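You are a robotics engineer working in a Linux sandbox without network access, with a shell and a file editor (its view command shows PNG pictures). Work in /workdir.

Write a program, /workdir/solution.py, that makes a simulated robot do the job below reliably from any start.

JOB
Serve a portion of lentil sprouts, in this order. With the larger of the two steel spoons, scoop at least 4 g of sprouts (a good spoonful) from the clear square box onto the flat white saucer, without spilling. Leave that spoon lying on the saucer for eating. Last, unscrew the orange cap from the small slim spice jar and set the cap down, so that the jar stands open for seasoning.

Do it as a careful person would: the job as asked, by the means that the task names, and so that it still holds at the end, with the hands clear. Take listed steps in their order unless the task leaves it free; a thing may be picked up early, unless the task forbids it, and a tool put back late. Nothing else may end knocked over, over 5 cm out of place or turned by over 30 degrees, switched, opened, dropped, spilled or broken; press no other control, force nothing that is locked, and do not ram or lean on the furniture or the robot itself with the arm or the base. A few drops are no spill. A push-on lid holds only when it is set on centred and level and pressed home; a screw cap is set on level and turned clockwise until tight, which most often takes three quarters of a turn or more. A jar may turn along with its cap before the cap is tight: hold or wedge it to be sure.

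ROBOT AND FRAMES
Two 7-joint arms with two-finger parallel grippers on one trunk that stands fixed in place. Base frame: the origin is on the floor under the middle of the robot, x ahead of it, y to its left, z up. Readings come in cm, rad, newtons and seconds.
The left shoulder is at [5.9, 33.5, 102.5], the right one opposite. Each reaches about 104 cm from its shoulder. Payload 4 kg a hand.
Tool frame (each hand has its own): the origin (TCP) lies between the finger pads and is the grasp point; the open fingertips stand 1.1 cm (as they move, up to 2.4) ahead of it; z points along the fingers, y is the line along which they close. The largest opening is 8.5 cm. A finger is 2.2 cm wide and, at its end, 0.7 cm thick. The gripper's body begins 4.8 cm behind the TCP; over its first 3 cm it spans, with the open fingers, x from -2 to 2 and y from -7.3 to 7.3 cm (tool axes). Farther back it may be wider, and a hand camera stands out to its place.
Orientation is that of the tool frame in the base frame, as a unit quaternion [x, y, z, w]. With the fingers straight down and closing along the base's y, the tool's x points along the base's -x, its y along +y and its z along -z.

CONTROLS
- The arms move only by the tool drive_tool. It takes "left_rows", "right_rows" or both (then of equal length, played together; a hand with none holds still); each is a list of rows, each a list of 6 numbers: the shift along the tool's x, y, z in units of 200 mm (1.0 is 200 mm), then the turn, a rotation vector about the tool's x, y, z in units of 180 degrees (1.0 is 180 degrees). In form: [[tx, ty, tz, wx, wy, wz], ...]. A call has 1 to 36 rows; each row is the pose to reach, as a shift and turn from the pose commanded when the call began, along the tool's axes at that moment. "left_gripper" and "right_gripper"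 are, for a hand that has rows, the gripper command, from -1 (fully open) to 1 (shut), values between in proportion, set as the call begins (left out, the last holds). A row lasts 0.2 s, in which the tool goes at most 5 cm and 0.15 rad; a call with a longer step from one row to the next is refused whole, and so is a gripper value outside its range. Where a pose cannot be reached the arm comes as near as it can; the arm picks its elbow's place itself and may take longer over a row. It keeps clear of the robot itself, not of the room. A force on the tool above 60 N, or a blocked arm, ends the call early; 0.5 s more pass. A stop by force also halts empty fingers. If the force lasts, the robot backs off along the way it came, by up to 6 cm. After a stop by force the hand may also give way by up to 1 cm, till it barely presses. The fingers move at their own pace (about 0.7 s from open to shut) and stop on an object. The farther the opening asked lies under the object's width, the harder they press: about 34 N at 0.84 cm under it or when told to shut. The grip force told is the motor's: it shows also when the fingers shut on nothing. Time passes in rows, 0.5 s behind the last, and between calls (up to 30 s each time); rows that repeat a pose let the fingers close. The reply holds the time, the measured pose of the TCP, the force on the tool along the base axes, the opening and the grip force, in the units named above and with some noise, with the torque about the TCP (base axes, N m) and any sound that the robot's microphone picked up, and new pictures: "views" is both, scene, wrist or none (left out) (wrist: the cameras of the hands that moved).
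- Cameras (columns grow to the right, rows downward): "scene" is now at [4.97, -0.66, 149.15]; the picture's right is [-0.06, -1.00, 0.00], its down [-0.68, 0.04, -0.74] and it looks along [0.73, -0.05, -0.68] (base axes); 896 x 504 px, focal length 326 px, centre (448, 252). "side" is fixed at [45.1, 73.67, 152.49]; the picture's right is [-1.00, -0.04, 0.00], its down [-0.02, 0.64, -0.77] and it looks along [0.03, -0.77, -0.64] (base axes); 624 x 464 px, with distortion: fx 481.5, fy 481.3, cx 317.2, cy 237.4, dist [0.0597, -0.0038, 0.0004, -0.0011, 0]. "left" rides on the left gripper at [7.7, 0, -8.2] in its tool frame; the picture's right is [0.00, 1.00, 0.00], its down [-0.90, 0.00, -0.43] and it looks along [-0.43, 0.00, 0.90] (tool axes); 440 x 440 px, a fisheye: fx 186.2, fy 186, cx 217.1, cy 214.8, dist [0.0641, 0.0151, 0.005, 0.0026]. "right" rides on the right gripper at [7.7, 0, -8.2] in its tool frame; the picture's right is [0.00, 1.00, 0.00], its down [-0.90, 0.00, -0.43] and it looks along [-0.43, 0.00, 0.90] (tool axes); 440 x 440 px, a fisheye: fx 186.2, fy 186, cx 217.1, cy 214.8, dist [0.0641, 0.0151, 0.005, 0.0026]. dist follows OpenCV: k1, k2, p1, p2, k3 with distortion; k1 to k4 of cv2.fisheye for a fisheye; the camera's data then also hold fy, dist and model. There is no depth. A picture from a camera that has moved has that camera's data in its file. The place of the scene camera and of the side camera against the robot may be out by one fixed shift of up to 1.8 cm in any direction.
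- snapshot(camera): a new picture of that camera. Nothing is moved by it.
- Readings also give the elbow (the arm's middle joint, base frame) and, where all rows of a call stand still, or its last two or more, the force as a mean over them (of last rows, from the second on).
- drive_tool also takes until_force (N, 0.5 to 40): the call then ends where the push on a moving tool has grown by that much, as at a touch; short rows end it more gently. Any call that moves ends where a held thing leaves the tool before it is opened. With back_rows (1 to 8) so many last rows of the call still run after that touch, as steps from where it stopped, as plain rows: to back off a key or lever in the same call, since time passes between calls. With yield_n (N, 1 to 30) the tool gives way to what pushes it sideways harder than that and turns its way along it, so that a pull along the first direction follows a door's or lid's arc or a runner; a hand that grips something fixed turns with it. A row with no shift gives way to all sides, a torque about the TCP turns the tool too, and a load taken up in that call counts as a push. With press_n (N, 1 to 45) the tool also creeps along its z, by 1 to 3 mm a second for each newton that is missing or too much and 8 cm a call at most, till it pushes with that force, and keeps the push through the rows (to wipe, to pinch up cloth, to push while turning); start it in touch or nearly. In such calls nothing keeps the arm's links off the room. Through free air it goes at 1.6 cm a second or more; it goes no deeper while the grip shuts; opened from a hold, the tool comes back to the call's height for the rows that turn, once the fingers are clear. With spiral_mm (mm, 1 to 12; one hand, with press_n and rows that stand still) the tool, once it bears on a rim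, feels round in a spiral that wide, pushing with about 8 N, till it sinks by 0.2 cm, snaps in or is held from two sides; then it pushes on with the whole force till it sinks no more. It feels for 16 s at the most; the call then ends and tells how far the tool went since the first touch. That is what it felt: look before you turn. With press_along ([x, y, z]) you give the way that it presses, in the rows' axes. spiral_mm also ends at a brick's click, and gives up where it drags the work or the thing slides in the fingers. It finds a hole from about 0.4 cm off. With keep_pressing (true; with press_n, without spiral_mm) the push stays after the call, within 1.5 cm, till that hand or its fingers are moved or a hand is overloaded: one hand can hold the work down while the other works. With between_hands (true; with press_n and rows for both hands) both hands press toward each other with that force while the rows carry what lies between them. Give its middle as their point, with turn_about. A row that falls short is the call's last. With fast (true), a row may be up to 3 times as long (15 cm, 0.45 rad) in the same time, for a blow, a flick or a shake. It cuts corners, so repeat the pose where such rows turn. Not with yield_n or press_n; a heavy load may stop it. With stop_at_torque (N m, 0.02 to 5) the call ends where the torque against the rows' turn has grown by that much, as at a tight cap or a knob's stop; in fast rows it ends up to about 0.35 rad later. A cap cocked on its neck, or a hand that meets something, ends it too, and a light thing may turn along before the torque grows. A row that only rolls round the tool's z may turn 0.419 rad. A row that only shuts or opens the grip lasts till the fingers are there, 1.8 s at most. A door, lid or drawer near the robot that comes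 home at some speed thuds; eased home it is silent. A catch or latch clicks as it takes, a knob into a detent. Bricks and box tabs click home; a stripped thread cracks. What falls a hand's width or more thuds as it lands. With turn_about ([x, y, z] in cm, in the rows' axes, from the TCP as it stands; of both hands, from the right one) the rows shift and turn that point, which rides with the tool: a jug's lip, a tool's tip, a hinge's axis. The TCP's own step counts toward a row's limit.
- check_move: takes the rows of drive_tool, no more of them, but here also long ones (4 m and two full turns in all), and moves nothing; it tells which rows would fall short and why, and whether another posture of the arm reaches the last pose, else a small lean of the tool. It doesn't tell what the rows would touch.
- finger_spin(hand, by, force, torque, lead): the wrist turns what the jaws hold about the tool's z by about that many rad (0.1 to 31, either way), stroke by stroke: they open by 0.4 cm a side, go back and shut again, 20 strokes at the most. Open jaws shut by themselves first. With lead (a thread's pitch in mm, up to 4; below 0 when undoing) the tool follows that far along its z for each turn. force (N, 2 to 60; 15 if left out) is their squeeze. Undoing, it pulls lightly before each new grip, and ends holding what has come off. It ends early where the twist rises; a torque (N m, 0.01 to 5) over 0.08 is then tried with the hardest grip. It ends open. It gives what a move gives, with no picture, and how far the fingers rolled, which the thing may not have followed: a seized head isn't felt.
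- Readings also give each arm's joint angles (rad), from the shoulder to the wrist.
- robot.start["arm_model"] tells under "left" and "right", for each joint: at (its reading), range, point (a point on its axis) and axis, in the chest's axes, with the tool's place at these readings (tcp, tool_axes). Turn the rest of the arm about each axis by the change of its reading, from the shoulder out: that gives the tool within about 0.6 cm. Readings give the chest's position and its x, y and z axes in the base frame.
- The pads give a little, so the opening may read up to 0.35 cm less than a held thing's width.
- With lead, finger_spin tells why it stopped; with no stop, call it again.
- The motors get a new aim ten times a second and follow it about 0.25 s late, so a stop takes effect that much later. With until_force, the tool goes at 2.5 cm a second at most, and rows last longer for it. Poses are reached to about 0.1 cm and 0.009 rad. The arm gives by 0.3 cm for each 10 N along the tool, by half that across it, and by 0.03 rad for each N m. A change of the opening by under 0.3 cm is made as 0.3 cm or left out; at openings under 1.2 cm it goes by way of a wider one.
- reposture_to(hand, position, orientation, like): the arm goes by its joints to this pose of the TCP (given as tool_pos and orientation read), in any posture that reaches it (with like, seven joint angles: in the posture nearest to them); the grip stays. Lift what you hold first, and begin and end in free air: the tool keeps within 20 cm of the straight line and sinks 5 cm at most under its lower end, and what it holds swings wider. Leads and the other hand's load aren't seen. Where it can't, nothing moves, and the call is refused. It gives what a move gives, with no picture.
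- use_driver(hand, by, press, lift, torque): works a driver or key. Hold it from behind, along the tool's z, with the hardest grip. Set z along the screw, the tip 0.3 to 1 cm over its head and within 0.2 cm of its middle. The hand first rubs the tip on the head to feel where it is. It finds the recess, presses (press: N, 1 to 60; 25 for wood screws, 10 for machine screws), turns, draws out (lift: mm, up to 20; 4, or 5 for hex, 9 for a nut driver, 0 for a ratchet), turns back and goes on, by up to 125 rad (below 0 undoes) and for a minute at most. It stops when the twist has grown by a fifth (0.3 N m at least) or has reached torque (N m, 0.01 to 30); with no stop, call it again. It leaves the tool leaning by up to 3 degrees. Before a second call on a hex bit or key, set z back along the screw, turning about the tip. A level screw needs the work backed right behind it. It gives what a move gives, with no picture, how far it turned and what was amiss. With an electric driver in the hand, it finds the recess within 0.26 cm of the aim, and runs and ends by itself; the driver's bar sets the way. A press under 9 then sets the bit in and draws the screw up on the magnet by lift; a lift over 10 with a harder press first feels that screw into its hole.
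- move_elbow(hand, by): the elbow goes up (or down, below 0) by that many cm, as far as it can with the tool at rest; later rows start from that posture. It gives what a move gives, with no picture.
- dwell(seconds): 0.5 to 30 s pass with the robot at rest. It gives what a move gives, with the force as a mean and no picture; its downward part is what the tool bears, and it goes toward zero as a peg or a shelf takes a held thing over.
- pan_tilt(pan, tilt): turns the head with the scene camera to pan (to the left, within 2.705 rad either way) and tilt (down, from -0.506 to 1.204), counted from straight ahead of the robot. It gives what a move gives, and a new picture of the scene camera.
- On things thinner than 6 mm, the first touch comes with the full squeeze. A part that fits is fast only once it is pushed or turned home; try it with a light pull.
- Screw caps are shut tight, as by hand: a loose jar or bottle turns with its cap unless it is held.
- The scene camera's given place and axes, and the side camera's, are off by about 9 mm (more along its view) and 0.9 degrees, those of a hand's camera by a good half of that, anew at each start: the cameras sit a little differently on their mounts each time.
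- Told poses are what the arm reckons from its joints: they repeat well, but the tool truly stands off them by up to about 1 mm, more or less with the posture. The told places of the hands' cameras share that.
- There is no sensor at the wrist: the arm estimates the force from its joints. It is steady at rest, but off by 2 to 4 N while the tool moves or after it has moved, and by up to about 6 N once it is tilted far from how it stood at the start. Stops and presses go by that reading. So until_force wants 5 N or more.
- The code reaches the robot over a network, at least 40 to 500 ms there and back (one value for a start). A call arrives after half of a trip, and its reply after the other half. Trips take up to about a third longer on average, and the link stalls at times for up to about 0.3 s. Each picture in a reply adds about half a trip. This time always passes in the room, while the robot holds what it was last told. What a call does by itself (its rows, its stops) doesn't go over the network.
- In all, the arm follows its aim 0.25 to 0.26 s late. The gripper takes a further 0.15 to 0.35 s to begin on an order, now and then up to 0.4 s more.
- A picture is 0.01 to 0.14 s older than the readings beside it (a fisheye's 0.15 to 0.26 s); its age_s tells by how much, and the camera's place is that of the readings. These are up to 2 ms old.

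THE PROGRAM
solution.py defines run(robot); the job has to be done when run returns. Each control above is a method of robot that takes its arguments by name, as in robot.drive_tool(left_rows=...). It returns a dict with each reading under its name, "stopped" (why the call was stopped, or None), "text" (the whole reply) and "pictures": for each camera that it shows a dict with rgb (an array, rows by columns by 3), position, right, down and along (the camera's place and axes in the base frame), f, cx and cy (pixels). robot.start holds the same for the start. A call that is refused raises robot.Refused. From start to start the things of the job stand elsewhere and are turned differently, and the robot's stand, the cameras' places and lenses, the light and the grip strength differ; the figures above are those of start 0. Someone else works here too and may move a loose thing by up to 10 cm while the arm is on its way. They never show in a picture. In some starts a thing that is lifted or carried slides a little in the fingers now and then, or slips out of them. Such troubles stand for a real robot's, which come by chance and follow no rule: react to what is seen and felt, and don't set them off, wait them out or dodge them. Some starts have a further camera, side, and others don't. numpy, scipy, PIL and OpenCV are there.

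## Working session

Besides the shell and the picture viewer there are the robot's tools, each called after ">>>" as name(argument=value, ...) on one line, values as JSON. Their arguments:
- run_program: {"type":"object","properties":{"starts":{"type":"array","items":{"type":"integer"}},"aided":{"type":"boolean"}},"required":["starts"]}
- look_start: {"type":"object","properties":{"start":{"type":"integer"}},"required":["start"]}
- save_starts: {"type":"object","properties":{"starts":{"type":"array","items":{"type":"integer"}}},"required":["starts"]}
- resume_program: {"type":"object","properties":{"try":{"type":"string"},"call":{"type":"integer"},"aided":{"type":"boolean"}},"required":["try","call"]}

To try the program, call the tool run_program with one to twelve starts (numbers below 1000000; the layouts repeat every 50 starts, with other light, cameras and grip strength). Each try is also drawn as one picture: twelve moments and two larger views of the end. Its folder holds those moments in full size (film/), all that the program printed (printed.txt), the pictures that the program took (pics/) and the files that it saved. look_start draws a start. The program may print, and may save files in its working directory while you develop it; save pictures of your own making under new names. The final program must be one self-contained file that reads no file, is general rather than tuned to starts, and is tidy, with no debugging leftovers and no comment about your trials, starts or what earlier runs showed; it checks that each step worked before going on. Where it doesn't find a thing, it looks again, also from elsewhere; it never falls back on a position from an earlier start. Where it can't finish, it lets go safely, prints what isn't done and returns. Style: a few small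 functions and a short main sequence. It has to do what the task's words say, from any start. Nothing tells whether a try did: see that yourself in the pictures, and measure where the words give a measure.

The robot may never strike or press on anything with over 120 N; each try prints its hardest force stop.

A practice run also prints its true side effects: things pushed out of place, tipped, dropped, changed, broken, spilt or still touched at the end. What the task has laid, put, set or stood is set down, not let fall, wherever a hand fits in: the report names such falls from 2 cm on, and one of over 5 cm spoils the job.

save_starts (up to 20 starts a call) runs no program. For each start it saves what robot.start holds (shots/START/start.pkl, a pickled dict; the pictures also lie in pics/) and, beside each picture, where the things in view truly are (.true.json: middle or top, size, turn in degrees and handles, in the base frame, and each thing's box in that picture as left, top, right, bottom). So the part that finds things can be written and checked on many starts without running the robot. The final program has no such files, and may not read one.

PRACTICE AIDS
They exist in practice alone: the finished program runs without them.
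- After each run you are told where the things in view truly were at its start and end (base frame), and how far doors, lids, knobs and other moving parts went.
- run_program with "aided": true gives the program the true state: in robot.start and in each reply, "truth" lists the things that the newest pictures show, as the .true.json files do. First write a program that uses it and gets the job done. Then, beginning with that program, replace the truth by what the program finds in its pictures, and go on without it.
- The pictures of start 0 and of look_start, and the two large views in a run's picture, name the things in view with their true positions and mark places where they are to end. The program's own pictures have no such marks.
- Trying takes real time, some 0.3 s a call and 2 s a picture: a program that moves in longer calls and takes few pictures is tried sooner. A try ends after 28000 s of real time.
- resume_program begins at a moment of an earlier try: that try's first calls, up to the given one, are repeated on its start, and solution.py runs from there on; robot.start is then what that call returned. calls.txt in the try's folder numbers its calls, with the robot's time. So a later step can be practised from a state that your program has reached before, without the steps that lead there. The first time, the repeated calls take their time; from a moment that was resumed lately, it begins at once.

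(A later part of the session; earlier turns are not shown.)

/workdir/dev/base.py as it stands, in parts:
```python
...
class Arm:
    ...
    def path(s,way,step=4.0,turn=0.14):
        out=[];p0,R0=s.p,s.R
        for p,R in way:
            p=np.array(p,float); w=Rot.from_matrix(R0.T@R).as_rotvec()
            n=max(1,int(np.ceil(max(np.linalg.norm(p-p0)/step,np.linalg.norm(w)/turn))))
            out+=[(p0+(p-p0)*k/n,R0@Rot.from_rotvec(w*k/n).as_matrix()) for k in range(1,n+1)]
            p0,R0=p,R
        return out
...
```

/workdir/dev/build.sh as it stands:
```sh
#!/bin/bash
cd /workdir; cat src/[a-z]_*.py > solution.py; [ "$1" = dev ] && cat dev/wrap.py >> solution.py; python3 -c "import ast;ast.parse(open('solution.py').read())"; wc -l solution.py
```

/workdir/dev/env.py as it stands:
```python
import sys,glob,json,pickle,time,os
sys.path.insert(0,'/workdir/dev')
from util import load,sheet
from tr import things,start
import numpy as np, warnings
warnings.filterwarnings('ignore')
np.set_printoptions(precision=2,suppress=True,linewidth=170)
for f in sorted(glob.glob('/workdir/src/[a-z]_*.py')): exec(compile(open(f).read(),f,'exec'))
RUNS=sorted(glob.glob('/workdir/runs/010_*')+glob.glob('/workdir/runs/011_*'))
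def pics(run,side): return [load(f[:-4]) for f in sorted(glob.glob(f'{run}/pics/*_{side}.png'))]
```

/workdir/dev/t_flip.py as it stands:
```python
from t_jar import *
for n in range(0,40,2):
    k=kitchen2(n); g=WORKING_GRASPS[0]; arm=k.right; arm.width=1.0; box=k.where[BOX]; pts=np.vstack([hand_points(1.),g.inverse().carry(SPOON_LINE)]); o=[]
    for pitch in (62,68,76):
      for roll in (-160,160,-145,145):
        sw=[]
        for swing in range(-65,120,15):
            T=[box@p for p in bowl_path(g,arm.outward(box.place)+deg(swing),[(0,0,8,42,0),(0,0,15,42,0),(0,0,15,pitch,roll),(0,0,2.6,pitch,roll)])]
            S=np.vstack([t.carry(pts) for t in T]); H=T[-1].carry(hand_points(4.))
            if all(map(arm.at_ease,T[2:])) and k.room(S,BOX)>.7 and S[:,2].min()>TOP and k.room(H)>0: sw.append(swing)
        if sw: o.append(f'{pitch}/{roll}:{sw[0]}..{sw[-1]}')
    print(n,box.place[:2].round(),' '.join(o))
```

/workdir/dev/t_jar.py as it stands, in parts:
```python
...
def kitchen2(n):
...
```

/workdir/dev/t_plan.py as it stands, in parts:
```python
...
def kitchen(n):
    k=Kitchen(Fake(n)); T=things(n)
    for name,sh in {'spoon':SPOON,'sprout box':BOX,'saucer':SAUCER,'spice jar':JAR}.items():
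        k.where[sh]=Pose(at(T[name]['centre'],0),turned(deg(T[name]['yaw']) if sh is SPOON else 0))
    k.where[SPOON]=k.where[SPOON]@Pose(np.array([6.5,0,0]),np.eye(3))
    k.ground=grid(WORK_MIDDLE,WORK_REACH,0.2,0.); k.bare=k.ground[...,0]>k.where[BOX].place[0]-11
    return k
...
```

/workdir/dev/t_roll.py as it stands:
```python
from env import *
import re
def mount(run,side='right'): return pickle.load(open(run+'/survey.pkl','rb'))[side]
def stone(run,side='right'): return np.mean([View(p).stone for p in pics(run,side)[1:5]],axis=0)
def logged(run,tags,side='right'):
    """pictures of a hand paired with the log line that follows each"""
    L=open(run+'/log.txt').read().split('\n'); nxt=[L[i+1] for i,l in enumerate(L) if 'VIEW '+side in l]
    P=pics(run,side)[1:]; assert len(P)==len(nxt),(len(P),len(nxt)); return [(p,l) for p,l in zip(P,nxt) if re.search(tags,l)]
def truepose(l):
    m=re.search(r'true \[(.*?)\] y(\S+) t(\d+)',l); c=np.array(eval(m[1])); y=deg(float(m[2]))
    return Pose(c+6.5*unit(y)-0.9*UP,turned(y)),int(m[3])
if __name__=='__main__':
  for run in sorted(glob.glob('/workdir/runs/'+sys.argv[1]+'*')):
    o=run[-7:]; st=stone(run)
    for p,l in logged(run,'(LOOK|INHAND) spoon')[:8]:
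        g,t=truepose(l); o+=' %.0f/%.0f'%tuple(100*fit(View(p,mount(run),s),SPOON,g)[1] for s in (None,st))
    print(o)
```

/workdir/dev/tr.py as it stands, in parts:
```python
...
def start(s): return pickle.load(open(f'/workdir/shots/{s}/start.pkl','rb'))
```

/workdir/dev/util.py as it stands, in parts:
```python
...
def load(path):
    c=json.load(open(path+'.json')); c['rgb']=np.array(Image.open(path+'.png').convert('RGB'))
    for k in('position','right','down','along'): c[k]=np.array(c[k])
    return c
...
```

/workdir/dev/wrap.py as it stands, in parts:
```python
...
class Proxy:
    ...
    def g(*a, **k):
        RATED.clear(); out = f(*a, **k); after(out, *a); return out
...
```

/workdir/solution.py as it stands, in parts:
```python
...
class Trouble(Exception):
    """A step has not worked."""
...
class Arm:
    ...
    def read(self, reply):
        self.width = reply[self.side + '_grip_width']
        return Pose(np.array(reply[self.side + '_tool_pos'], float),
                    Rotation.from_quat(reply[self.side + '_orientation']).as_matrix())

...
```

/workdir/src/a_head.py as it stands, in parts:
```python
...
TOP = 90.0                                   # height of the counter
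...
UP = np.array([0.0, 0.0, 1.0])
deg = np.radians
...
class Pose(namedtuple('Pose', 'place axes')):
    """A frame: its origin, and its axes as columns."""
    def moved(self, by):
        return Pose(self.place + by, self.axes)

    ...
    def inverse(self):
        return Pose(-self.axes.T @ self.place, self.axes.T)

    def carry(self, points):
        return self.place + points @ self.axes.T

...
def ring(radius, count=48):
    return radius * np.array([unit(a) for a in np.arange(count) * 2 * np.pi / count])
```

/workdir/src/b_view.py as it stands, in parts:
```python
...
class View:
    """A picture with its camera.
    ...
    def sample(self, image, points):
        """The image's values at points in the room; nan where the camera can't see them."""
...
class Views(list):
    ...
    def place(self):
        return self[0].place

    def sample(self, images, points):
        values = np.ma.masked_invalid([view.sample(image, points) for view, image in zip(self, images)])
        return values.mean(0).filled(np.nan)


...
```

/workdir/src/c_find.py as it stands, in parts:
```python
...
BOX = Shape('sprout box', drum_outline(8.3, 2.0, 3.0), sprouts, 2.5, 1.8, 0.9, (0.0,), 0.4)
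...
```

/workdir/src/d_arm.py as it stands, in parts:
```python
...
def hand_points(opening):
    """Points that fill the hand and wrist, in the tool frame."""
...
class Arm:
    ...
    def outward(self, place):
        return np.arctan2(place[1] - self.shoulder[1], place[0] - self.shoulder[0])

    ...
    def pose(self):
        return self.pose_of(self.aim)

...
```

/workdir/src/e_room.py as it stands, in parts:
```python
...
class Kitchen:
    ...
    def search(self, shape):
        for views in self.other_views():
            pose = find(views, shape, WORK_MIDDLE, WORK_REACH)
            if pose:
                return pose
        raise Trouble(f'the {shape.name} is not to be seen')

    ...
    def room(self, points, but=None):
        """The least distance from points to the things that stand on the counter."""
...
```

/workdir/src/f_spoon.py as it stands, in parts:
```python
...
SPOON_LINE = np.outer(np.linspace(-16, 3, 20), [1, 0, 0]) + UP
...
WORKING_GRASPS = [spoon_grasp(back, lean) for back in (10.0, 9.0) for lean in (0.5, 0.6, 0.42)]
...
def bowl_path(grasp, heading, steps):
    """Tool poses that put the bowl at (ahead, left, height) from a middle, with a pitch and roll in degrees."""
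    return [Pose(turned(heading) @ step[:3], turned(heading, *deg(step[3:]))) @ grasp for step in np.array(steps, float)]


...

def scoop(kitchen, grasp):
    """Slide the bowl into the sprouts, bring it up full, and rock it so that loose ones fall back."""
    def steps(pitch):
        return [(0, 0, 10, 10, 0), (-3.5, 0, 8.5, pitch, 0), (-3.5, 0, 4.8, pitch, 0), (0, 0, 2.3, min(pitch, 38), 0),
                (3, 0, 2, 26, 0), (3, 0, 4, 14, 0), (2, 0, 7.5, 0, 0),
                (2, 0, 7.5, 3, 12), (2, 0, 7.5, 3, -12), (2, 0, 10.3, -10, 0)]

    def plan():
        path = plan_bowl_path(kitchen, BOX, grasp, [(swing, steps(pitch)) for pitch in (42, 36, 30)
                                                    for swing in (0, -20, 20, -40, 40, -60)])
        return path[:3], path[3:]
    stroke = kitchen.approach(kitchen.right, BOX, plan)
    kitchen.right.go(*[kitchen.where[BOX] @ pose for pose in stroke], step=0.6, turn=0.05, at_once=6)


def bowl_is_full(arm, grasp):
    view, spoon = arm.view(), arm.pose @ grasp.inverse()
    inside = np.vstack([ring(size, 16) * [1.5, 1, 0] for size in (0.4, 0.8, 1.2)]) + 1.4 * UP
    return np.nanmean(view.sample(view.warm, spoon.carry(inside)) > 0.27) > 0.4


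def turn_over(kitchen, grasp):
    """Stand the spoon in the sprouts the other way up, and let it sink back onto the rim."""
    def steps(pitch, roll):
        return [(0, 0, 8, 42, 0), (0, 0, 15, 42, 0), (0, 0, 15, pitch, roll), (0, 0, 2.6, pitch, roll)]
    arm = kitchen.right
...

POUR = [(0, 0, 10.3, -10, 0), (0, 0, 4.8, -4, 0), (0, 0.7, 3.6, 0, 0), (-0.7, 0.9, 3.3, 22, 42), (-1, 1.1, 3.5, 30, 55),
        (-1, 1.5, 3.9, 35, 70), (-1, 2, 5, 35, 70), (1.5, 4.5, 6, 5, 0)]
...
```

```bash
cd /workdir/dev; cat > t_flip2.py <<'EOF'
from t_jar import *
import pickle
st=pickle.load(open('/workdir/shots/0/start.pkl','rb'))
print([ (j['range']) for j in st['arm_model']['right']['joints']] if 'joints' in st['arm_model']['right'] else st['arm_model']['right'])
def ease(arm,pose):
    fingers = pose.axes[:, 2]
    wrist = pose.place - 31 * fingers - arm.shoulder
    span = np.linalg.norm(wrist)
    if not 20 < span < 73.3: return span,np.nan,np.nan
    side = np.cross(UP, wrist) / np.hypot(*wrist[:2])
    along = (42 ** 2 - 31.4 ** 2 + span ** 2) / (2 * span)
    elbow = (along * wrist + np.sqrt(42 ** 2 - along ** 2) * np.cross(wrist, side)) / span
    forearm = (wrist - elbow) / 31.4
    hinge = np.cross(fingers, forearm)
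    roll = np.arctan2(hinge @ pose.axes[:, 0], hinge @ pose.axes[:, 1])
    return span,np.arccos(forearm @ fingers),roll
for n in (0,6,12):
    k=kitchen2(n); g=WORKING_GRASPS[0]; arm=k.right; arm.width=1.0; box=k.where[BOX]; pts=np.vstack([hand_points(1.),g.inverse().carry(SPOON_LINE)])
    print(n,box.place.round())
    for pitch,roll in ((68,160),(68,-160),(68,130),(68,-130)):
        for swing in range(-60,120,30):
            T=[box@p for p in bowl_path(g,arm.outward(box.place)+deg(swing),[(0,0,8,42,0),(0,0,15,42,0),(0,0,15,pitch,roll),(0,0,2.6,pitch,roll)])]
            S=np.vstack([t.carry(pts) for t in T]); H=T[-1].carry(hand_points(4.))
            print(pitch,roll,swing,np.round(ease(arm,T[-1]),2),'room %.1f low %.1f boxroom %.1f'%(k.room(S,BOX),S[:,2].min()-TOP,k.room(H)))
EOF
python3 t_flip2.py
```

```text
{'at': [0.62081, 0.14783, -0.0089, 1.23831, 0.00175, 1.7551, 2.51188], 'range': [[-3.05433, 3.05433], [-2.19911, 2.19911], [-3.05433, 3.05433], [0.03491, 2.53073], [-3.05433, 3.05433], [-2.04204, 2.04204], [-3.05433, 3.05433]], 'point': [[6.0, -33.0, -12.84], [6.31, -33.44, 0.0], [9.2, -32.15, 20.81], [11.35, -29.84, 41.62], [27.54, -17.26, 45.45], [35.94, -11.12, 47.39], [35.94, -11.1, 30.65]], 'axis': [[0.0, 0.0, 1.0], [-0.5817, 0.8134, 0.0], [-0.1198, -0.0857, -0.9891], [-0.5888, 0.8083, 0.0013], [-0.7947, -0.5786, -0.1837], [-0.5886, 0.8085, -0.0004], [-0.0006, 0.0001, 1.0]], 'slides': [False, False, False, False, False, False, False], 'tcp': [35.95, -11.1, 16.44], 'tool_axes': [[-1.0, 0.0005, -0.0006], [0.0005, 1.0, 0.0], [0.0006, -0.0001, -1.0]]}
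0 [56.  3. 90.]
68 160 -60 [43.92  1.35 -0.64] room 12.9 low -0.5 boxroom 3.1
68 160 -30 [27.79  1.33 -0.2 ] room 12.9 low -0.5 boxroom 3.1
68 160 0 [28.5   1.32 -0.04] room 12.9 low -0.5 boxroom 3.1
68 160 30 [45.15  1.4   0.42] room 11.7 low -0.5 boxroom 3.1
68 160 60 [64.2   1.82  0.84] room 7.9 low -0.5 boxroom 3.1
68 160 90 [80.65   nan   nan] room 1.5 low -0.5 boxroom 1.5
68 -160 -60 [64.2   1.82 -0.84] room 6.1 low -0.5 boxroom 3.1
68 -160 -30 [45.15  1.4  -0.42] room 12.9 low -0.5 boxroom 3.1
68 -160 0 [28.5   1.32  0.04] room 12.9 low -0.5 boxroom 3.1
68 -160 30 [27.79  1.33  0.2 ] room 11.8 low -0.5 boxroom 3.1
68 -160 60 [43.92  1.35  0.64] room 11.8 low -0.5 boxroom 3.1
68 -160 90 [63.03  1.74  1.08] room 6.9 low -0.5 boxroom 3.1
68 130 -60 [31.84  1.09 -0.54] room 12.9 low -0.4 boxroom 2.9
68 130 -30 [28.36  1.11 -0.17] room 12.9 low -0.4 boxroom 2.9
68 130 0 [42.02  1.25  0.26] room 12.9 low -0.4 boxroom 2.9
68 130 30 [60.33  1.68  0.61] room 9.8 low -0.4 boxroom 2.9
68 130 60 [76.97   nan   nan] room 3.6 low -0.4 boxroom 2.9
68 130 90 [89.49   nan   nan] room -1.4 low -0.4 boxroom -1.4
68 -130 -60 [76.97   nan   nan] room 3.0 low -0.4 boxroom 2.9
68 -130 -30 [60.33  1.68 -0.61] room 7.8 low -0.4 boxroom 2.9
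68 -130 0 [42.02  1.25 -0.26] room 12.9 low -0.4 boxroom 2.9
68 -130 30 [28.36  1.11  0.17] room 11.8 low -0.4 boxroom 2.9
68 -130 60 [31.84  1.09  0.54] room 11.8 low -0.4 boxroom 2.9
68 -130 90 [48.34  1.29  1.  ] room 9.6 low -0.4 boxroom 2.9
6 [50.  4. 90.]
68 160 -60 [40.63  1.39 -0.57] room 11.7 low -0.5 boxroom 3.1
68 160 -30 [23.91  1.43 -0.14] room 16.3 low -0.5 boxroom 3.1
68 160 0 [24.68  1.41 -0.11] room 17.9 low -0.5 boxroom 3.1
68 160 30 [41.86  1.43  0.34] room 14.8 low -0.5 boxroom 3.1
68 160 60 [60.79  1.81  0.72] room 9.1 low -0.5 boxroom 3.1
68 160 90 [76.92   nan   nan] room 12.1 low -0.5 boxroom 3.1
68 -160 -60 [60.79  1.81 -0.72] room 5.5 low -0.5 boxroom 3.1
68 -160 -30 [41.86  1.43 -0.34] room 12.7 low -0.5 boxroom 3.1
68 -160 0 [24.68  1.41  0.11] room 17.9 low -0.5 boxroom 3.1
68 -160 30 [23.91  1.43  0.14] room 16.7 low -0.5 boxroom 3.1
68 -160 60 [40.63  1.39  0.57] room 16.2 low -0.5 boxroom 3.1
68 -160 90 [59.63  1.74  0.97] room 9.1 low -0.5 boxroom 3.1
68 130 -60 [28.15  1.15 -0.49] room 14.3 low -0.4 boxroom 2.9
68 130 -30 [24.44  1.19 -0.21] room 16.3 low -0.4 boxroom 2.9
68 130 0 [38.65  1.29  0.19] room 17.9 low -0.4 boxroom 2.9
68 130 30 [56.94  1.68  0.52] room 11.7 low -0.4 boxroom 2.9
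68 130 60 [73.3  2.3  1.1] room 12.3 low -0.4 boxroom 2.9
68 130 90 [85.53   nan   nan] room 16.6 low -0.4 boxroom 2.9
68 -130 -60 [73.3  2.3 -1.1] room 2.6 low -0.4 boxroom 2.6
68 -130 -30 [56.94  1.68 -0.52] room 7.1 low -0.4 boxroom 2.9
68 -130 0 [38.65  1.29 -0.19] room 14.5 low -0.4 boxroom 2.9
68 -130 30 [24.44  1.19  0.21] room 16.7 low -0.4 boxroom 2.9
68 -130 60 [28.15  1.15  0.49] room 16.2 low -0.4 boxroom 2.9
68 -130 90 [45.02  1.32  0.93] room 14.0 low -0.4 boxroom 2.9
12 [48.  3. 90.]
68 160 -60 [39.2   1.4  -0.54] room 10.8 low -0.5 boxroom 3.1
68 160 -30 [22.21  1.47 -0.1 ] room 13.3 low -0.5 boxroom 3.1
68 160 0 [23.01  1.45 -0.14] room 13.5 low -0.5 boxroom 3.1
68 160 30 [40.44  1.44  0.31] room 12.7 low -0.5 boxroom 3.1
68 160 60 [59.29  1.81  0.68] room 9.4 low -0.5 boxroom 3.1
68 160 90 [75.27   nan   nan] room 10.9 low -0.5 boxroom 3.1
68 -160 -60 [59.29  1.81 -0.68] room 6.6 low -0.5 boxroom 3.1
68 -160 -30 [40.44  1.44 -0.31] room 11.5 low -0.5 boxroom 3.1
68 -160 0 [23.01  1.45  0.14] room 13.5 low -0.5 boxroom 3.1
68 -160 30 [22.21  1.47  0.1 ] room 12.7 low -0.5 boxroom 3.1
68 -160 60 [39.2   1.4   0.54] room 12.5 low -0.5 boxroom 3.1
68 -160 90 [58.14  1.74  0.93] room 9.1 low -0.5 boxroom 3.1
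68 130 -60 [26.54  1.19 -0.47] room 12.1 low -0.4 boxroom 2.9
68 130 -30 [22.71  1.23 -0.23] room 13.3 low -0.4 boxroom 2.9
68 130 0 [37.19  1.3   0.16] room 13.5 low -0.4 boxroom 2.9
68 130 30 [55.45  1.68  0.48] room 12.3 low -0.4 boxroom 2.9
68 130 60 [71.67  2.24  0.86] room 12.3 low -0.4 boxroom 2.9
68 130 90 [83.76   nan   nan] room 5.5 low -0.4 boxroom 2.9
68 -130 -60 [71.67  2.24 -0.86] room 2.3 low -0.4 boxroom 2.3
68 -130 -30 [55.45  1.68 -0.48] room 7.8 low -0.4 boxroom 2.9
68 -130 0 [37.19  1.3  -0.16] room 13.0 low -0.4 boxroom 2.9
68 -130 30 [22.71  1.23  0.23] room 12.7 low -0.4 boxroom 2.9
68 -130 60 [26.54  1.19  0.47] room 12.5 low -0.4 boxroom 2.9
68 -130 90 [43.57  1.34  0.9 ] room 12.3 low -0.4 boxroom 2.9
```

```bash
cd /workdir/dev; cat wrap.py; cat t_look.py; cat t_mock.py; ls ../runs | tail -40; cat lg.sh rep.sh
```

```text
# ---- dev logging
import traceback, pickle
_run, _fit, _calibrate = run, fit, calibrate
LOG = open('log.txt', 'w'); TRUTH = {}; NOW = [0, 0]
def log(*a): print(f'{NOW[0]:3d} {NOW[1]:5.1f}', *a, file=LOG, flush=True)
np.set_printoptions(precision=2, suppress=True, linewidth=170)
class Proxy:
    def __init__(s, robot): s.r = robot; s.start = robot.start; s.Refused = robot.Refused; s.note(robot.start)
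    def note(s, r):
        for t in r.get('truth', []):
            old = TRUTH.get(t['name'])
            if old and t['name'] not in ('spoon', 'lid', 'spice jar', 'lemon') and np.linalg.norm(np.subtract(old['centre'], t['centre'])) > 0.25: log('MOVED', t['name'], old['centre'], t['centre'], t.get('yaw'))
            TRUTH[t['name']] = t
    def __getattr__(s, name):
        f = getattr(s.r, name)
        def call(**k):
            try: r = f(**k)
            except s.Refused as e: log('REFUSED', name, str(e)[:80]); raise
            if name != 'check_move': NOW[0] += 1
            NOW[1] = r.get('time', NOW[1]); s.note(r)
            if name == 'drive_tool':
                side = 'left' if 'left_rows' in k else 'right'
                log('  go', side[0], len(k[side + '_rows']), np.array(r[side + '_tool_pos']), 'w', r[side + '_grip_width'], 'F', np.array(r[side + '_wrist_force']).round(0), 'Tz', r[side + '_torque'][2], 'q', np.array(r[side + '_joint angles'])[4:], 'el', round(r[side + '_elbow'][2]), r['stopped'] or '', 'REACH' * ('reach' in r['text']))
                if r['stopped'] and 'until_force' not in k: log('TEXT', r['text'][:300].replace('\n', ' | '))
            if name == 'check_move' and 'fall short' in r['text']: log('  check', r['text'][:110].replace('\n', ' '))
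            return r
        return call
def error(shape, pose):
    t = TRUTH.get({'spice jar': 'lid'}.get(shape.name, shape.name))
    if not t or not pose: return str(pose and pose.place)
    c = pose.carry(np.array({'spoon': [-6.5, 0, .9], 'spice jar': [0, 0, 9.4], 'saucer': [0, 0, .9], 'sprout box': [0, 0, 3.3]}[shape.name]))
    return f"true {t['centre']} y{t['yaw']} t{t['tilt']} err {c - t['centre']}" + (f" {np.degrees(wrap(pose.heading - deg(t['yaw']))):.0f}deg" if shape is SPOON else '')
RATED = []
def fit(view, shape, guess, freedom=None):
    pose, rated = _fit(view, shape, guess, freedom); RATED.append(rated)
    if freedom: log('INHAND', shape.name, error(shape, pose), f'r{rated:.2f}', 'shift', pose.place - guess.place)
    return pose, rated
def calibrate(p, m):
    mount, n = _calibrate(p, m); log('CAL', mount[:3], np.degrees(mount[3:]), n); return mount, n
def traced(owner, name, after):
    f = owner[name] if isinstance(owner, dict) else getattr(owner, name)
    def g(*a, **k):
        RATED.clear(); out = f(*a, **k); after(out, *a); return out
    if isinstance(owner, dict): owner[name] = g
    else: setattr(owner, name, g)
G = globals()
def held(arm):
    t = TRUTH.get('spoon')
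    return f"| held {arm.pose.inverse().carry(np.array(t['centre']))} t{t['tilt']}" if t and arm.rest else ''
traced(Kitchen, 'look', lambda out, k, arm, shape: log('LOOK', shape.name, f'off {out:.1f}', error(shape, k.where[shape]), f'r{max(RATED):.2f} n{len(RATED)}', held(arm)))
traced(Arm, 'confirm', lambda out, arm, what, *a: log('CONFIRM', what))
traced(Arm, 'view', lambda out, arm: log('  VIEW', arm.side))
traced(Kitchen, 'search', lambda out, k, shape: log('SEARCH', shape.name, error(shape, out)))
def surveyed(out, k, *a):
    for shape, pose in k.where.items(): log('SURVEY', shape.name, error(shape, pose))
    pickle.dump(dict(where={s.name: tuple(p) for s, p in k.where.items()}, bare=k.bare, left=k.left.mount, right=k.right.mount), open('survey.pkl', 'wb'))
traced(Kitchen, 'survey', surveyed)
traced(G, 'on_saucer', lambda out, k: log('GRAMS steel', 'area', round(out[0], 1), round(out[1], 1), TRUTH.get('spoon', {}).get('centre'), TRUTH.get('spoon', {}).get('yaw')))
traced(G, 'plan_spoon_grasp', lambda out, k: log('PLAN spoon', out[1][0].place, out[1][0].axes[:, 2], out[1][1] and (out[1][1].place, round(np.degrees(out[1][1].heading)))))
traced(G, 'plan_drag', lambda out, k: log('PLAN drag', out[1][0].place, out[1][0].axes[:, 2], round(np.degrees(out[1][0].heading)), out[1][1]))
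traced(G, 'press_handle', lambda out, *a: log('PRESSED'))
traced(G, 'bowl_is_full', lambda out, *a: log('FULL', out, TRUTH.get('spoon', {}).get('tilt')))
traced(G, 'plan_bowl_path', lambda out, k, shape, *a: log('PLAN', shape.name, round(np.degrees(out[0].heading)), 'lean', round(np.degrees(np.arcsin(out[1].axes[2, 0])))))
traced(G, 'plan_jar_grasp', lambda out, k: log('PLAN jar', round(np.degrees(out[0][0].heading)), 'room', round(k.room((k.where[JAR] @ out[0][-1]).carry(hand_points(JAR_OPENING)), JAR), 1)))
traced(G, 'cap_place', lambda out, k, g, way, gr: log('PLAN cap', out.place, round(np.degrees(out.heading)), 'work', way[0].place[:2], round(np.degrees((way[0] @ g).heading)), 'h', jar_carry_height(k, g, way, gr)))
traced(G, 'cap_is_down', lambda out, k: log('CAPDOWN', out))
def _peek(arm, tag):
    if arm.side == 'right' and arm.aim[1] > 0 and arm.width < 3: arm.view(); t = TRUTH.get('spoon', {}); log(tag, t.get('centre'), t.get('yaw'), t.get('tilt'))
_release = Arm.release
def _rel(self, *a): _peek(self, 'PRE'); _release(self, *a); _peek(self, 'POST')
Arm.release = _rel
_init = Trouble.__init__
def _tr(self, *a): log('TROUBLE', *a); _init(self, *a)
Trouble.__init__ = _tr
def run(robot):
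    try: _run(Proxy(robot))
    except Exception: log(traceback.format_exc()); print(traceback.format_exc()[-300:])
    log('END', {n: (t['centre'], t['yaw'], t['tilt']) for n, t in TRUTH.items() if n in ('spoon', 'saucer', 'lid', 'spice jar', 'sprout box')})
from t_roll import *
# t_look.py RUN t0 t1 : spoon looks with the tint
run='/workdir/runs/'+sys.argv[1]; st=stone(run); tiles=[]
for p,l in logged(run,'LOOK spoon'):
    if float(sys.argv[2])<=float(l.split()[1])<=float(sys.argv[3]) and len(tiles)<4:
        v=View(p,mount(run),st); g,t=truepose(l); print(l[:9],'at truth %.2f'%fit(v,SPOON,g)[1]); s=np.s_[30:380,60:380]
        tiles.append(np.vstack([v.rgb[s],np.repeat(np.clip(80+140*steel(v)[s][...,None],0,255)*v.clear[s][...,None],3,2)]))
cv2.imwrite('/tmp/a.png',np.hstack(tiles)[...,::-1].astype(np.uint8))
from t_jar import *
import env
class Mock(Fake):
    def __init__(s,n):
        s.start=start(n); s.st={k:v for k,v in s.start.items()}; s.t=0; s.calls=0
        s.P={a:Pose(np.array(s.st[a+'_tool_pos']),Rotation.from_quat(s.st[a+'_orientation']).as_matrix()) for a in('left','right')}; s.n=0
    def dwell(s,**k): return s.st
    def snapshot(s,camera): return s.start
    def drive_tool(s,**k):
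        a='left' if 'left_rows' in k else 'right'; rows=np.array(k[a+'_rows']); assert len(rows)<=36
        ps=[s.P[a]]+[s.P[a]@Pose(r[:3]*20,Rotation.from_rotvec(r[3:]*np.pi).as_matrix()) for r in rows]
        for p,q in zip(ps,ps[1:]):
            d=p.inverse()@q; w=Rotation.from_matrix(d.axes).as_rotvec()
            assert np.linalg.norm(d.place)<=5 and (np.linalg.norm(w)<=0.15 or (np.linalg.norm(w[:2])<1e-3 and abs(w[2])<=0.419)),(d.place,w)
        s.P[a]=ps[-1]; s.t+=0.2*len(rows)+0.6; s.calls+=1
        s.st[a+'_tool_pos']=ps[-1].place; s.st[a+'_orientation']=Rotation.from_matrix(ps[-1].axes).as_quat()
        g=k.get(a+'_gripper')
        if g is not None: s.st[a+'_grip_width']=(1-g)*4.25 if g<1 else (1.0 if ps[-1].place[2]<93.5 else 4.1)
        s.st['stopped']=None; s.st['text']=''; return s.st
for n in map(int,sys.argv[1:]):
    k0=kitchen2(n); r=Mock(n); k=Kitchen(r)
    env.find=lambda views,shape,m,re: k0.where[shape]
    env.fit=lambda v,sh,g,f=None:(g,0.9)
    env.on_saucer=lambda k:(11,15)
    env.calibrate=lambda p,m:(np.zeros(6),0)
    env.bare_counter=lambda v:k0.bare; env.patches=lambda *a:around([(75,-42,0)],9)
    Arm.confirm=lambda *a:0; t1=r.t; serve(k); t2=r.t; open_jar(k); print(n,round(t1),round(t2),round(r.t),r.calls,k.left.aim,k.right.aim)
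021_start25
021_start26
021_start28
021_start34
021_start4
021_start9
022_start13
022_start14
022_start15
022_start17
022_start18
022_start19
022_start20
022_start21
022_start22
022_start24
022_start25
022_start26
023_start13
023_start15
023_start27
023_start29
023_start30
023_start31
023_start32
023_start34
023_start35
023_start37
023_start38
023_start39
024_start34
024_start63
024_start77
024_start79
024_start80
024_start81
024_start82
024_start85
024_start87
024_start88
#!/bin/bash
# lg.sh RUNDIR from_time nlines
grep -v -e VIEW -e TEXT -e check -e SURVEY -e CAL /workdir/runs/$1/log.txt | awk -v t=$2 '$2>=t' | head -$3 | sed 's/ q \[.*\] el/ el/; s/ Tz [-0-9.]*//; s/ n[0-9]* / /; s/stopped in row/row/; s/(.* hand): the//; s/  */ /g' | cut -c1-${4:-125}
#!/bin/bash
# short digest of a batch
for d in /workdir/runs/$1_*; do echo -n "${d#*start}: A"; grep GRAMS $d/log.txt | awk '{printf " %s", $6}'; echo -n " held"; grep 'held \[' $d/log.txt | sed 's/.*held//; s/  */ /g' | sed -n '$p' | tr -d '\n'; echo -n " nudge:"; grep -E 'LOOK.* off ([3-9]|[1-9][0-9]|inf)' $d/log.txt | awk '{printf " %s", $4}'; echo -n " | "; grep -c -e SEARCH $d/log.txt | tr -d '\n'; grep MOVED $d/log.txt | awk '{print $4}' | sort -u | tr '\n' ' '; grep 'PLAN jar' $d/log.txt | tail -1 | cut -c15- | tr -d '\n'; echo " minr $(grep LOOK $d/log.txt | grep -o ' r[0-9.-]* n' | tr -d ' rn' | sort -n | head -1)"; done
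```

```bash
cd /workdir/dev; cat t_roll.py | head -30; grep -h "LOOK saucer" ../runs/024_start87/log.txt | cut -c1-220 | head -4
```

```text
from env import *
import re
def mount(run,side='right'): return pickle.load(open(run+'/survey.pkl','rb'))[side]
def stone(run,side='right'): return np.mean([View(p).stone for p in pics(run,side)[1:5]],axis=0)
def logged(run,tags,side='right'):
    """pictures of a hand paired with the log line that follows each"""
    L=open(run+'/log.txt').read().split('\n'); nxt=[L[i+1] for i,l in enumerate(L) if 'VIEW '+side in l]
    P=pics(run,side)[1:]; assert len(P)==len(nxt),(len(P),len(nxt)); return [(p,l) for p,l in zip(P,nxt) if re.search(tags,l)]
def truepose(l):
    m=re.search(r'true \[(.*?)\] y(\S+) t(\d+)',l); c=np.array(eval(m[1])); y=deg(float(m[2]))
    return Pose(c+6.5*unit(y)-0.9*UP,turned(y)),int(m[3])
if __name__=='__main__':
  for run in sorted(glob.glob('/workdir/runs/'+sys.argv[1]+'*')):
    o=run[-7:]; st=stone(run)
    for p,l in logged(run,'(LOOK|INHAND) spoon')[:8]:
        g,t=truepose(l); o+=' %.0f/%.0f'%tuple(100*fit(View(p,mount(run),s),SPOON,g)[1] for s in (None,st))
    print(o)
249 429.1 LOOK saucer off 0.2 true [47.0, 24.2, 90.9] y-1.0 t0 err [-0.05  0.    0.  ] r0.50 n7 | held [ 3.54 -0.09  4.02] t173
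251 430.6 LOOK saucer off 0.1 true [47.0, 24.2, 90.9] y-1.0 t0 err [-0.03 -0.06  0.  ] r0.78 n1 | held [ 3.48 -0.07  3.98] t178
273 471.1 LOOK saucer off 0.1 true [47.0, 24.2, 90.9] y-1.0 t0 err [ 0.04 -0.03  0.  ] r0.46 n7 | held [ 2.52 -0.    3.52] t173
275 472.6 LOOK saucer off 0.1 true [47.0, 24.2, 90.9] y-1.0 t0 err [ 0.   -0.09  0.  ] r0.64 n1 | held [ 2.61 -0.06  3.52] t175
```

```bash
cd /workdir/dev; cat > t_full.py <<'EOF'
from t_roll import *
C=np.array([[0,1,0],[-0.9,0,-0.43],[-0.43,0,0.9]]); C/=np.linalg.norm(C,axis=1,keepdims=True)
def tool(p):
    A=np.array([p['right'],p['down'],p['along']]).T@C
    return Pose(np.array(p['position'])-A@[7.7,0,-8.2],A)
tiles=[]
for pat in sys.argv[1:]:
  for run in sorted(glob.glob('/workdir/runs/'+pat+'*')):
    try: st=stone(run); L=logged(run,'LOOK saucer.*held')
    except Exception as e: continue
    o=run[-11:]
    for p,l in L:
        T=tool(p); v=View(p,mount(run),st); h=np.array([float(x) for x in re.search(r'held \[(.*?)\]',l)[1].split()])
        g=WORKING_GRASPS[0]; back=g.inverse(); nominal=back.carry(np.array([-6.5,0,.9]))
        spoon=T@back.moved(back.axes[:,0]*((h-nominal)@back.axes[:,0]))
        inside = np.vstack([ring(size, 16) * [1.5, 1, 0] for size in (0.4, 0.8, 1.2)]) + 1.4 * UP
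        w=v.sample(v.warm, spoon.carry(inside))
        o+=' %s%.2f(%.2f)'%('!'*(int(l.split()[-1][1:])>100),np.nanmean(w>.27),np.nanmedian(w))
    print(o)
EOF
python3 t_full.py 022 024 020
```

```text
022_start13
022_start14 0.98(0.43) 1.00(0.45) 0.00(0.06) 0.00(0.06)
022_start15 0.67(0.34) 0.67(0.37) 0.73(0.37) 0.71(0.38) 0.04(0.06) 0.04(0.06)
022_start17 0.77(0.37) 0.77(0.38) 0.00(0.05) 0.00(0.06)
022_start18 0.58(0.29) 0.54(0.29) 0.06(0.05) 0.06(0.05)
022_start19 0.94(0.42) 0.90(0.42) 0.00(0.05) 0.00(0.05)
022_start20 0.90(0.45) 0.94(0.50) 0.00(0.06) 0.00(0.06)
022_start21 0.94(0.44) 0.98(0.44) 0.00(0.06) 0.00(0.06)
022_start22 0.81(0.36) 0.88(0.36) 0.62(0.32) 0.71(0.32) 0.02(0.05) 0.02(0.05)
022_start24 0.88(0.44) 0.92(0.48) 0.00(0.07) 0.02(0.07)
022_start25
022_start26 0.81(0.39) 0.94(0.43) 0.00(0.06) 0.00(0.06)
024_start34 0.98(0.46) 1.00(0.50) 0.02(0.07) 0.04(0.07)
024_start63 0.92(0.46) 0.98(0.47) 0.02(0.07) 0.04(0.07)
024_start77 0.98(0.42) 0.98(0.42) 0.00(0.06) 0.00(0.06)
024_start79 0.85(0.37) 0.96(0.43) 0.04(0.07) 0.02(0.07)
024_start80
024_start81 0.50(0.27) 0.46(0.15) 0.00(0.01) 0.00(0.01)
024_start82 0.94(0.42) 0.94(0.42) 0.00(0.04) 0.00(0.04)
024_start85 0.94(0.41) 0.98(0.44) 0.00(0.07) 0.00(0.07)
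024_start87 !0.00(0.06) !0.06(0.06) !0.00(0.06) !0.02(0.05) !0.00(0.05) !0.00(0.05) !0.00(0.05) !0.00(0.05)
024_start88 !0.02(0.05) !0.06(0.05) !0.00(0.03) !0.00(0.02) !0.12(0.10) !0.19(0.13) !0.00(0.02) !0.02(0.03)
020_start10 0.90(0.44) 0.90(0.45) 0.00(0.07) 0.00(0.07)
020_start11 0.85(0.37) 0.96(0.38) 0.40(0.22) 0.38(0.21)
020_start12 0.81(0.47) 0.88(0.47) 0.04(0.05) 0.04(0.05)
020_start13
020_start14 0.92(0.41) 0.96(0.44) 0.00(0.07) 0.00(0.06)
020_start15
020_start16 0.94(0.45) 0.98(0.47) 0.83(0.38) 0.88(0.41) 0.02(0.06) 0.02(0.06)
020_start17 0.88(0.40) 0.90(0.42) 0.00(0.06) 0.00(0.06)
020_start18
020_start33 0.96(0.41) 1.00(0.43) 0.00(0.04) 0.00(0.05)
/020_start4 0.90(0.36) 0.94(0.39) 0.00(0.06) 0.02(0.06)
/020_start9 0.90(0.41) 0.96(0.41) 0.00(0.06) 0.00(0.06)
```

```bash
cd /workdir; python3 - <<'EOF'
import sys; sys.path.insert(0,'dev')
p='src/f_spoon.py'; s=open(p).read()
def sub(a,b):
    global s
    assert s.count(a)==1,a
    s=s.replace(a,b)
sub("> 0.27) > 0.4","> 0.27) > 0.3")
sub("(0, 0, 2.6, pitch, roll)]","(0, 0, 3.6, pitch, roll)]")
sub('''        scoop(kitchen, grasp)
        if not bowl_is_full(kitchen.right, grasp):
            turn_over(kitchen, grasp)
            raise Trouble('the spoon has lain upside down')
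''','''        fill_spoon(kitchen, grasp)
''')
sub('''POUR = [(0, 0, 10.3''','''def fill_spoon(kitchen, grasp):
    """Scoop until the bowl is seen to be full. One that stays empty is upside down."""
    for _ in range(2):
        scoop(kitchen, grasp)
        if bowl_is_full(kitchen.right, grasp):
            return
    turn_over(kitchen, grasp)
    raise Trouble('the spoon was upside down, and has to be taken up again')


POUR = [(0, 0, 10.3''')
open(p,'w').write(s)
EOF
cat > dev/flip.py <<'EOF'


# ---- test harness: turn the spoon over once
_scoop, FLIPPED = scoop, []
def scoop(kitchen, grasp):
    if FLIPPED: return _scoop(kitchen, grasp)
    FLIPPED.append(1); turn_over(kitchen, grasp)
    raise Trouble('test flip')
def attempt(kitchen, step, _attempt=attempt):
    if step is not serve: return True
    count = []
    def limited(k):
        count.append(1)
        if len(count) <= 4: step(k)
    return _attempt(kitchen, limited)
EOF
cd dev; sed -i 's/    env.on_saucer=/    env.bowl_is_full=lambda *a:True\n    env.on_saucer=/' t_mock.py; sed -i 's/(0,0,2.6,pitch/(0,0,3.6,pitch/' t_flip.py; python3 t_mock.py 0 3; python3 t_flip.py | cut -c1-200 | head -8; cd ..; dev/build.sh dev && cat dev/flip.py >> solution.py
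```

```text
0 0 99 179 85 [ 30.   50.  114.   -0.    0.   -0.9] [ 71.55  -7.81 110.     1.18  -0.43   1.22]
0 [56.  3.] 62/-160:-50..85 62/160:-65..55 62/-145:-50..100 62/145:-65..40 68/-160:-65..100 68/160:-65..55 68/-145:-50..100 68/145:-65..40 76/-160:-65..100 76/160:-65..55 76/-145:-50..115 76/145:-65..
2 [49. -6.] 62/-160:-50..85 62/160:-65..55 62/-145:-50..100 62/145:-65..40 68/-160:-65..100 68/160:-65..55 68/-145:-50..100 68/145:-65..40 76/-160:-65..100 76/160:-65..55 76/-145:-50..115 76/145:-65..
4 [51. -7.] 62/-160:-50..85 62/160:-65..55 62/-145:-50..100 62/145:-65..40 68/-160:-65..100 68/160:-65..55 68/-145:-50..100 68/145:-65..40 76/-160:-65..100 76/160:-65..55 76/-145:-50..115 76/145:-65..
6 [50.  4.] 62/-160:-50..85 62/160:-65..55 62/-145:-50..100 62/145:-65..40 68/-160:-65..100 68/160:-65..55 68/-145:-50..100 68/145:-65..40 76/-160:-65..100 76/160:-65..55 76/-145:-50..115 76/145:-65..
8 [43.  3.] 62/-160:-50..85 62/160:-65..55 62/-145:-50..100 62/145:-65..40 68/-160:-65..100 68/160:-65..55 68/-145:-50..100 68/145:-65..40 76/-160:-65..100 76/160:-65..55 76/-145:-50..115 76/145:-65..
10 [50. -7.] 62/-160:-50..85 62/160:-65..55 62/-145:-50..100 62/145:-65..40 68/-160:-65..100 68/160:-65..55 68/-145:-50..100 68/145:-65..40 76/-160:-65..100 76/160:-65..55 76/-145:-50..115 76/145:-65.
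12 [48.  3.] 62/-160:-50..85 62/160:-65..55 62/-145:-50..100 62/145:-65..40 68/-160:-65..100 68/160:-65..55 68/-145:-50..100 68/145:-65..40 76/-160:-65..100 76/160:-65..55 76/-145:-50..115 76/145:-65.
14 [51.  2.] 62/-160:-50..85 62/160:-65..55 62/-145:-50..100 62/145:-65..40 68/-160:-65..100 68/160:-65..55 68/-145:-50..100 68/145:-65..40 76/-160:-65..100 76/160:-65..55 76/-145:-50..115 76/145:-65.
1216 solution.pyTraceback (most recent call last):
  File "/workdir/dev/t_mock.py", line 28, in <module>
    Arm.confirm=lambda *a:0; t1=r.t; serve(k); t2=r.t; open_jar(k); print(n,round(t1),round(t2),round(r.t),r.calls,k.left.aim,k.right.aim)
                                     ~~~~~^^^
  File "/workdir/src/f_spoon.py", line 275, in serve
    grasp = take_spoon(kitchen)
  File "/workdir/src/f_spoon.py", line 148, in take_spoon
    arm.rest = place @ grasp, carry_height(kitchen, grasp, place @ grasp)
                              ^^^^^^^^^^^^
NameError: name 'carry_height' is not defined. Did you mean: 'jar_carry_height'?
```

```bash
cd /workdir; grep -rn "carry_height" /tmp/src_022 src | grep -v jar_carry; grep -l "def carry_height" -r . /tmp/*.py 2>/dev/null | head; python3 -m pyflakes solution.py 2>&1 | head; ls runs/024_start87 | head
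```

```text
/tmp/src_022/f_spoon.py:64:def carry_height(kitchen, grasp, goal):
/tmp/src_022/f_spoon.py:83:        arm.rest = place @ grasp, carry_height(kitchen, grasp, place @ grasp)
/tmp/src_022/d_arm.py:140:    def set_at(self, goal, carry_height):
/tmp/src_022/d_arm.py:144:        self.rise(goal.place[2] - TOP + carry_height)
/tmp/src_022/d_arm.py:145:        self.go(goal.moved(carry_height * UP), step=2.0, turn=0.1)
/tmp/src_022/d_arm.py:146:        if carry_height > 3:
src/f_spoon.py:148:        arm.rest = place @ grasp, carry_height(kitchen, grasp, place @ grasp)
src/d_arm.py:140:    def set_at(self, goal, carry_height):
src/d_arm.py:144:        self.rise(goal.place[2] - TOP + carry_height)
src/d_arm.py:145:        self.go(goal.moved(carry_height * UP), step=2.0, turn=0.1)
src/d_arm.py:146:        if carry_height > 3:
./runs/022_start17/solution.py
./runs/017_start10/solution.py
./runs/020_start9/solution.py
./runs/024_start88/solution.py
./runs/020_start11/solution.py
./runs/021_start18/solution.py
./runs/024_start79/solution.py
./runs/021_start19/solution.py
./runs/024_start85/solution.py
./runs/022_start18/solution.py
python3.13: No module named pyflakes
calls.txt
film
film.png
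log.txt
pics
printed.txt
solution.py
survey.pkl
```

```bash
cd /workdir; grep -A14 "^def carry_height" runs/024_start88/solution.py; cat > dev/lint.py <<'EOF'
# undefined / unused top-level names, long lines
import ast,builtins,sys,symtable
src=''.join(open(f).read() for f in sorted(__import__('glob').glob('/workdir/src/[a-z]_*.py')))
top=symtable.symtable(src,'s','exec'); defined={s.get_name() for s in top.get_symbols() if s.is_assigned() or s.is_imported() or s.is_namespace()}
used=set()
def walk(t):
    for s in t.get_symbols():
        if s.is_referenced() and (s.is_global() or t is top): used.add(s.get_name())
        if t is not top and t.get_type()=='function' and s.is_local() and not s.is_referenced() and not s.is_free() and s.get_name() not in('_','self') and not any(s.get_name() in c.get_identifiers() for c in t.get_children()): print('unused local',t.get_name(),s.get_name())
    for c in t.get_children(): walk(c)
walk(top)
print('undefined',used-defined-set(dir(builtins))); print('unused',defined-used-{'run'})
tree=ast.parse(src); attrs={n.attr for n in ast.walk(tree) if isinstance(n,ast.Attribute) and isinstance(n.ctx,ast.Load)}
print('unused methods',[f.name for c in tree.body if isinstance(c,ast.ClassDef) for f in c.body if isinstance(f,ast.FunctionDef) and f.name not in attrs and f.name[:2]!='__'])
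print('long',[(i+1,len(l)) for i,l in enumerate(src.split('\n')) if len(l)>120])
EOF
python3 dev/lint.py
```

```text
def carry_height(kitchen, grasp, goal):
    """How high the spoon has to be carried on its way to a goal."""
    arm = kitchen.right
    points = np.vstack([hand_points(1.0), grasp.inverse().carry(SPOON_LINE)])
    tools = [arm.pose_of(aim).moved(3 * UP) for aim in arm.route([goal], 2.0, 0.15)]
    return 3 if all(kitchen.room(tool.carry(points)) > 2.5 for tool in tools) else 9


def reach_leaning_spoon(kitchen):
    """Bring the fingers astride the handle where it sticks out of the box."""
    arm = kitchen.right
    for grasp in LEANING_GRASPS:
        over, near, tool = (kitchen.where[SPOON] @ stage for stage in grasp_stages(grasp))
        if kitchen.room(tool.carry(hand_points(1.0))) > 0 and arm.reaches([over, tool]):
            arm.go(over, near, step=3.0, opening=SPOON_OPENING)
unused local sample points
unused local genexpr .0
unused local genexpr .0
unused local calibrate found
unused local spoon_outline eye
unused local find shape
unused local find middle
unused local find reach
unused local genexpr .0
unused local bare_counter points
unused local genexpr .0
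unused local genexpr .0
unused local around radius
unused local around points
unused local grasp_stages grasp
unused local genexpr .0
unused local genexpr .0
unused local genexpr .0
unused local genexpr .0
unused local bowl_path grasp
unused local bowl_path heading
unused local plan_bowl_path points
unused local turn_over steps
unused local lay_spoon fingertips
unused local jar_stages heading
unused local plan_jar_grasp points
unused local jar_way turn
unused local jar_carry_height kitchen
unused local jar_carry_height points
unused local cap_place points
unused local genexpr .0
undefined {'carry_height'}
unused {'spoon_press', 'spoon_grasp'}
unused methods []
long [(829, 121)]
```

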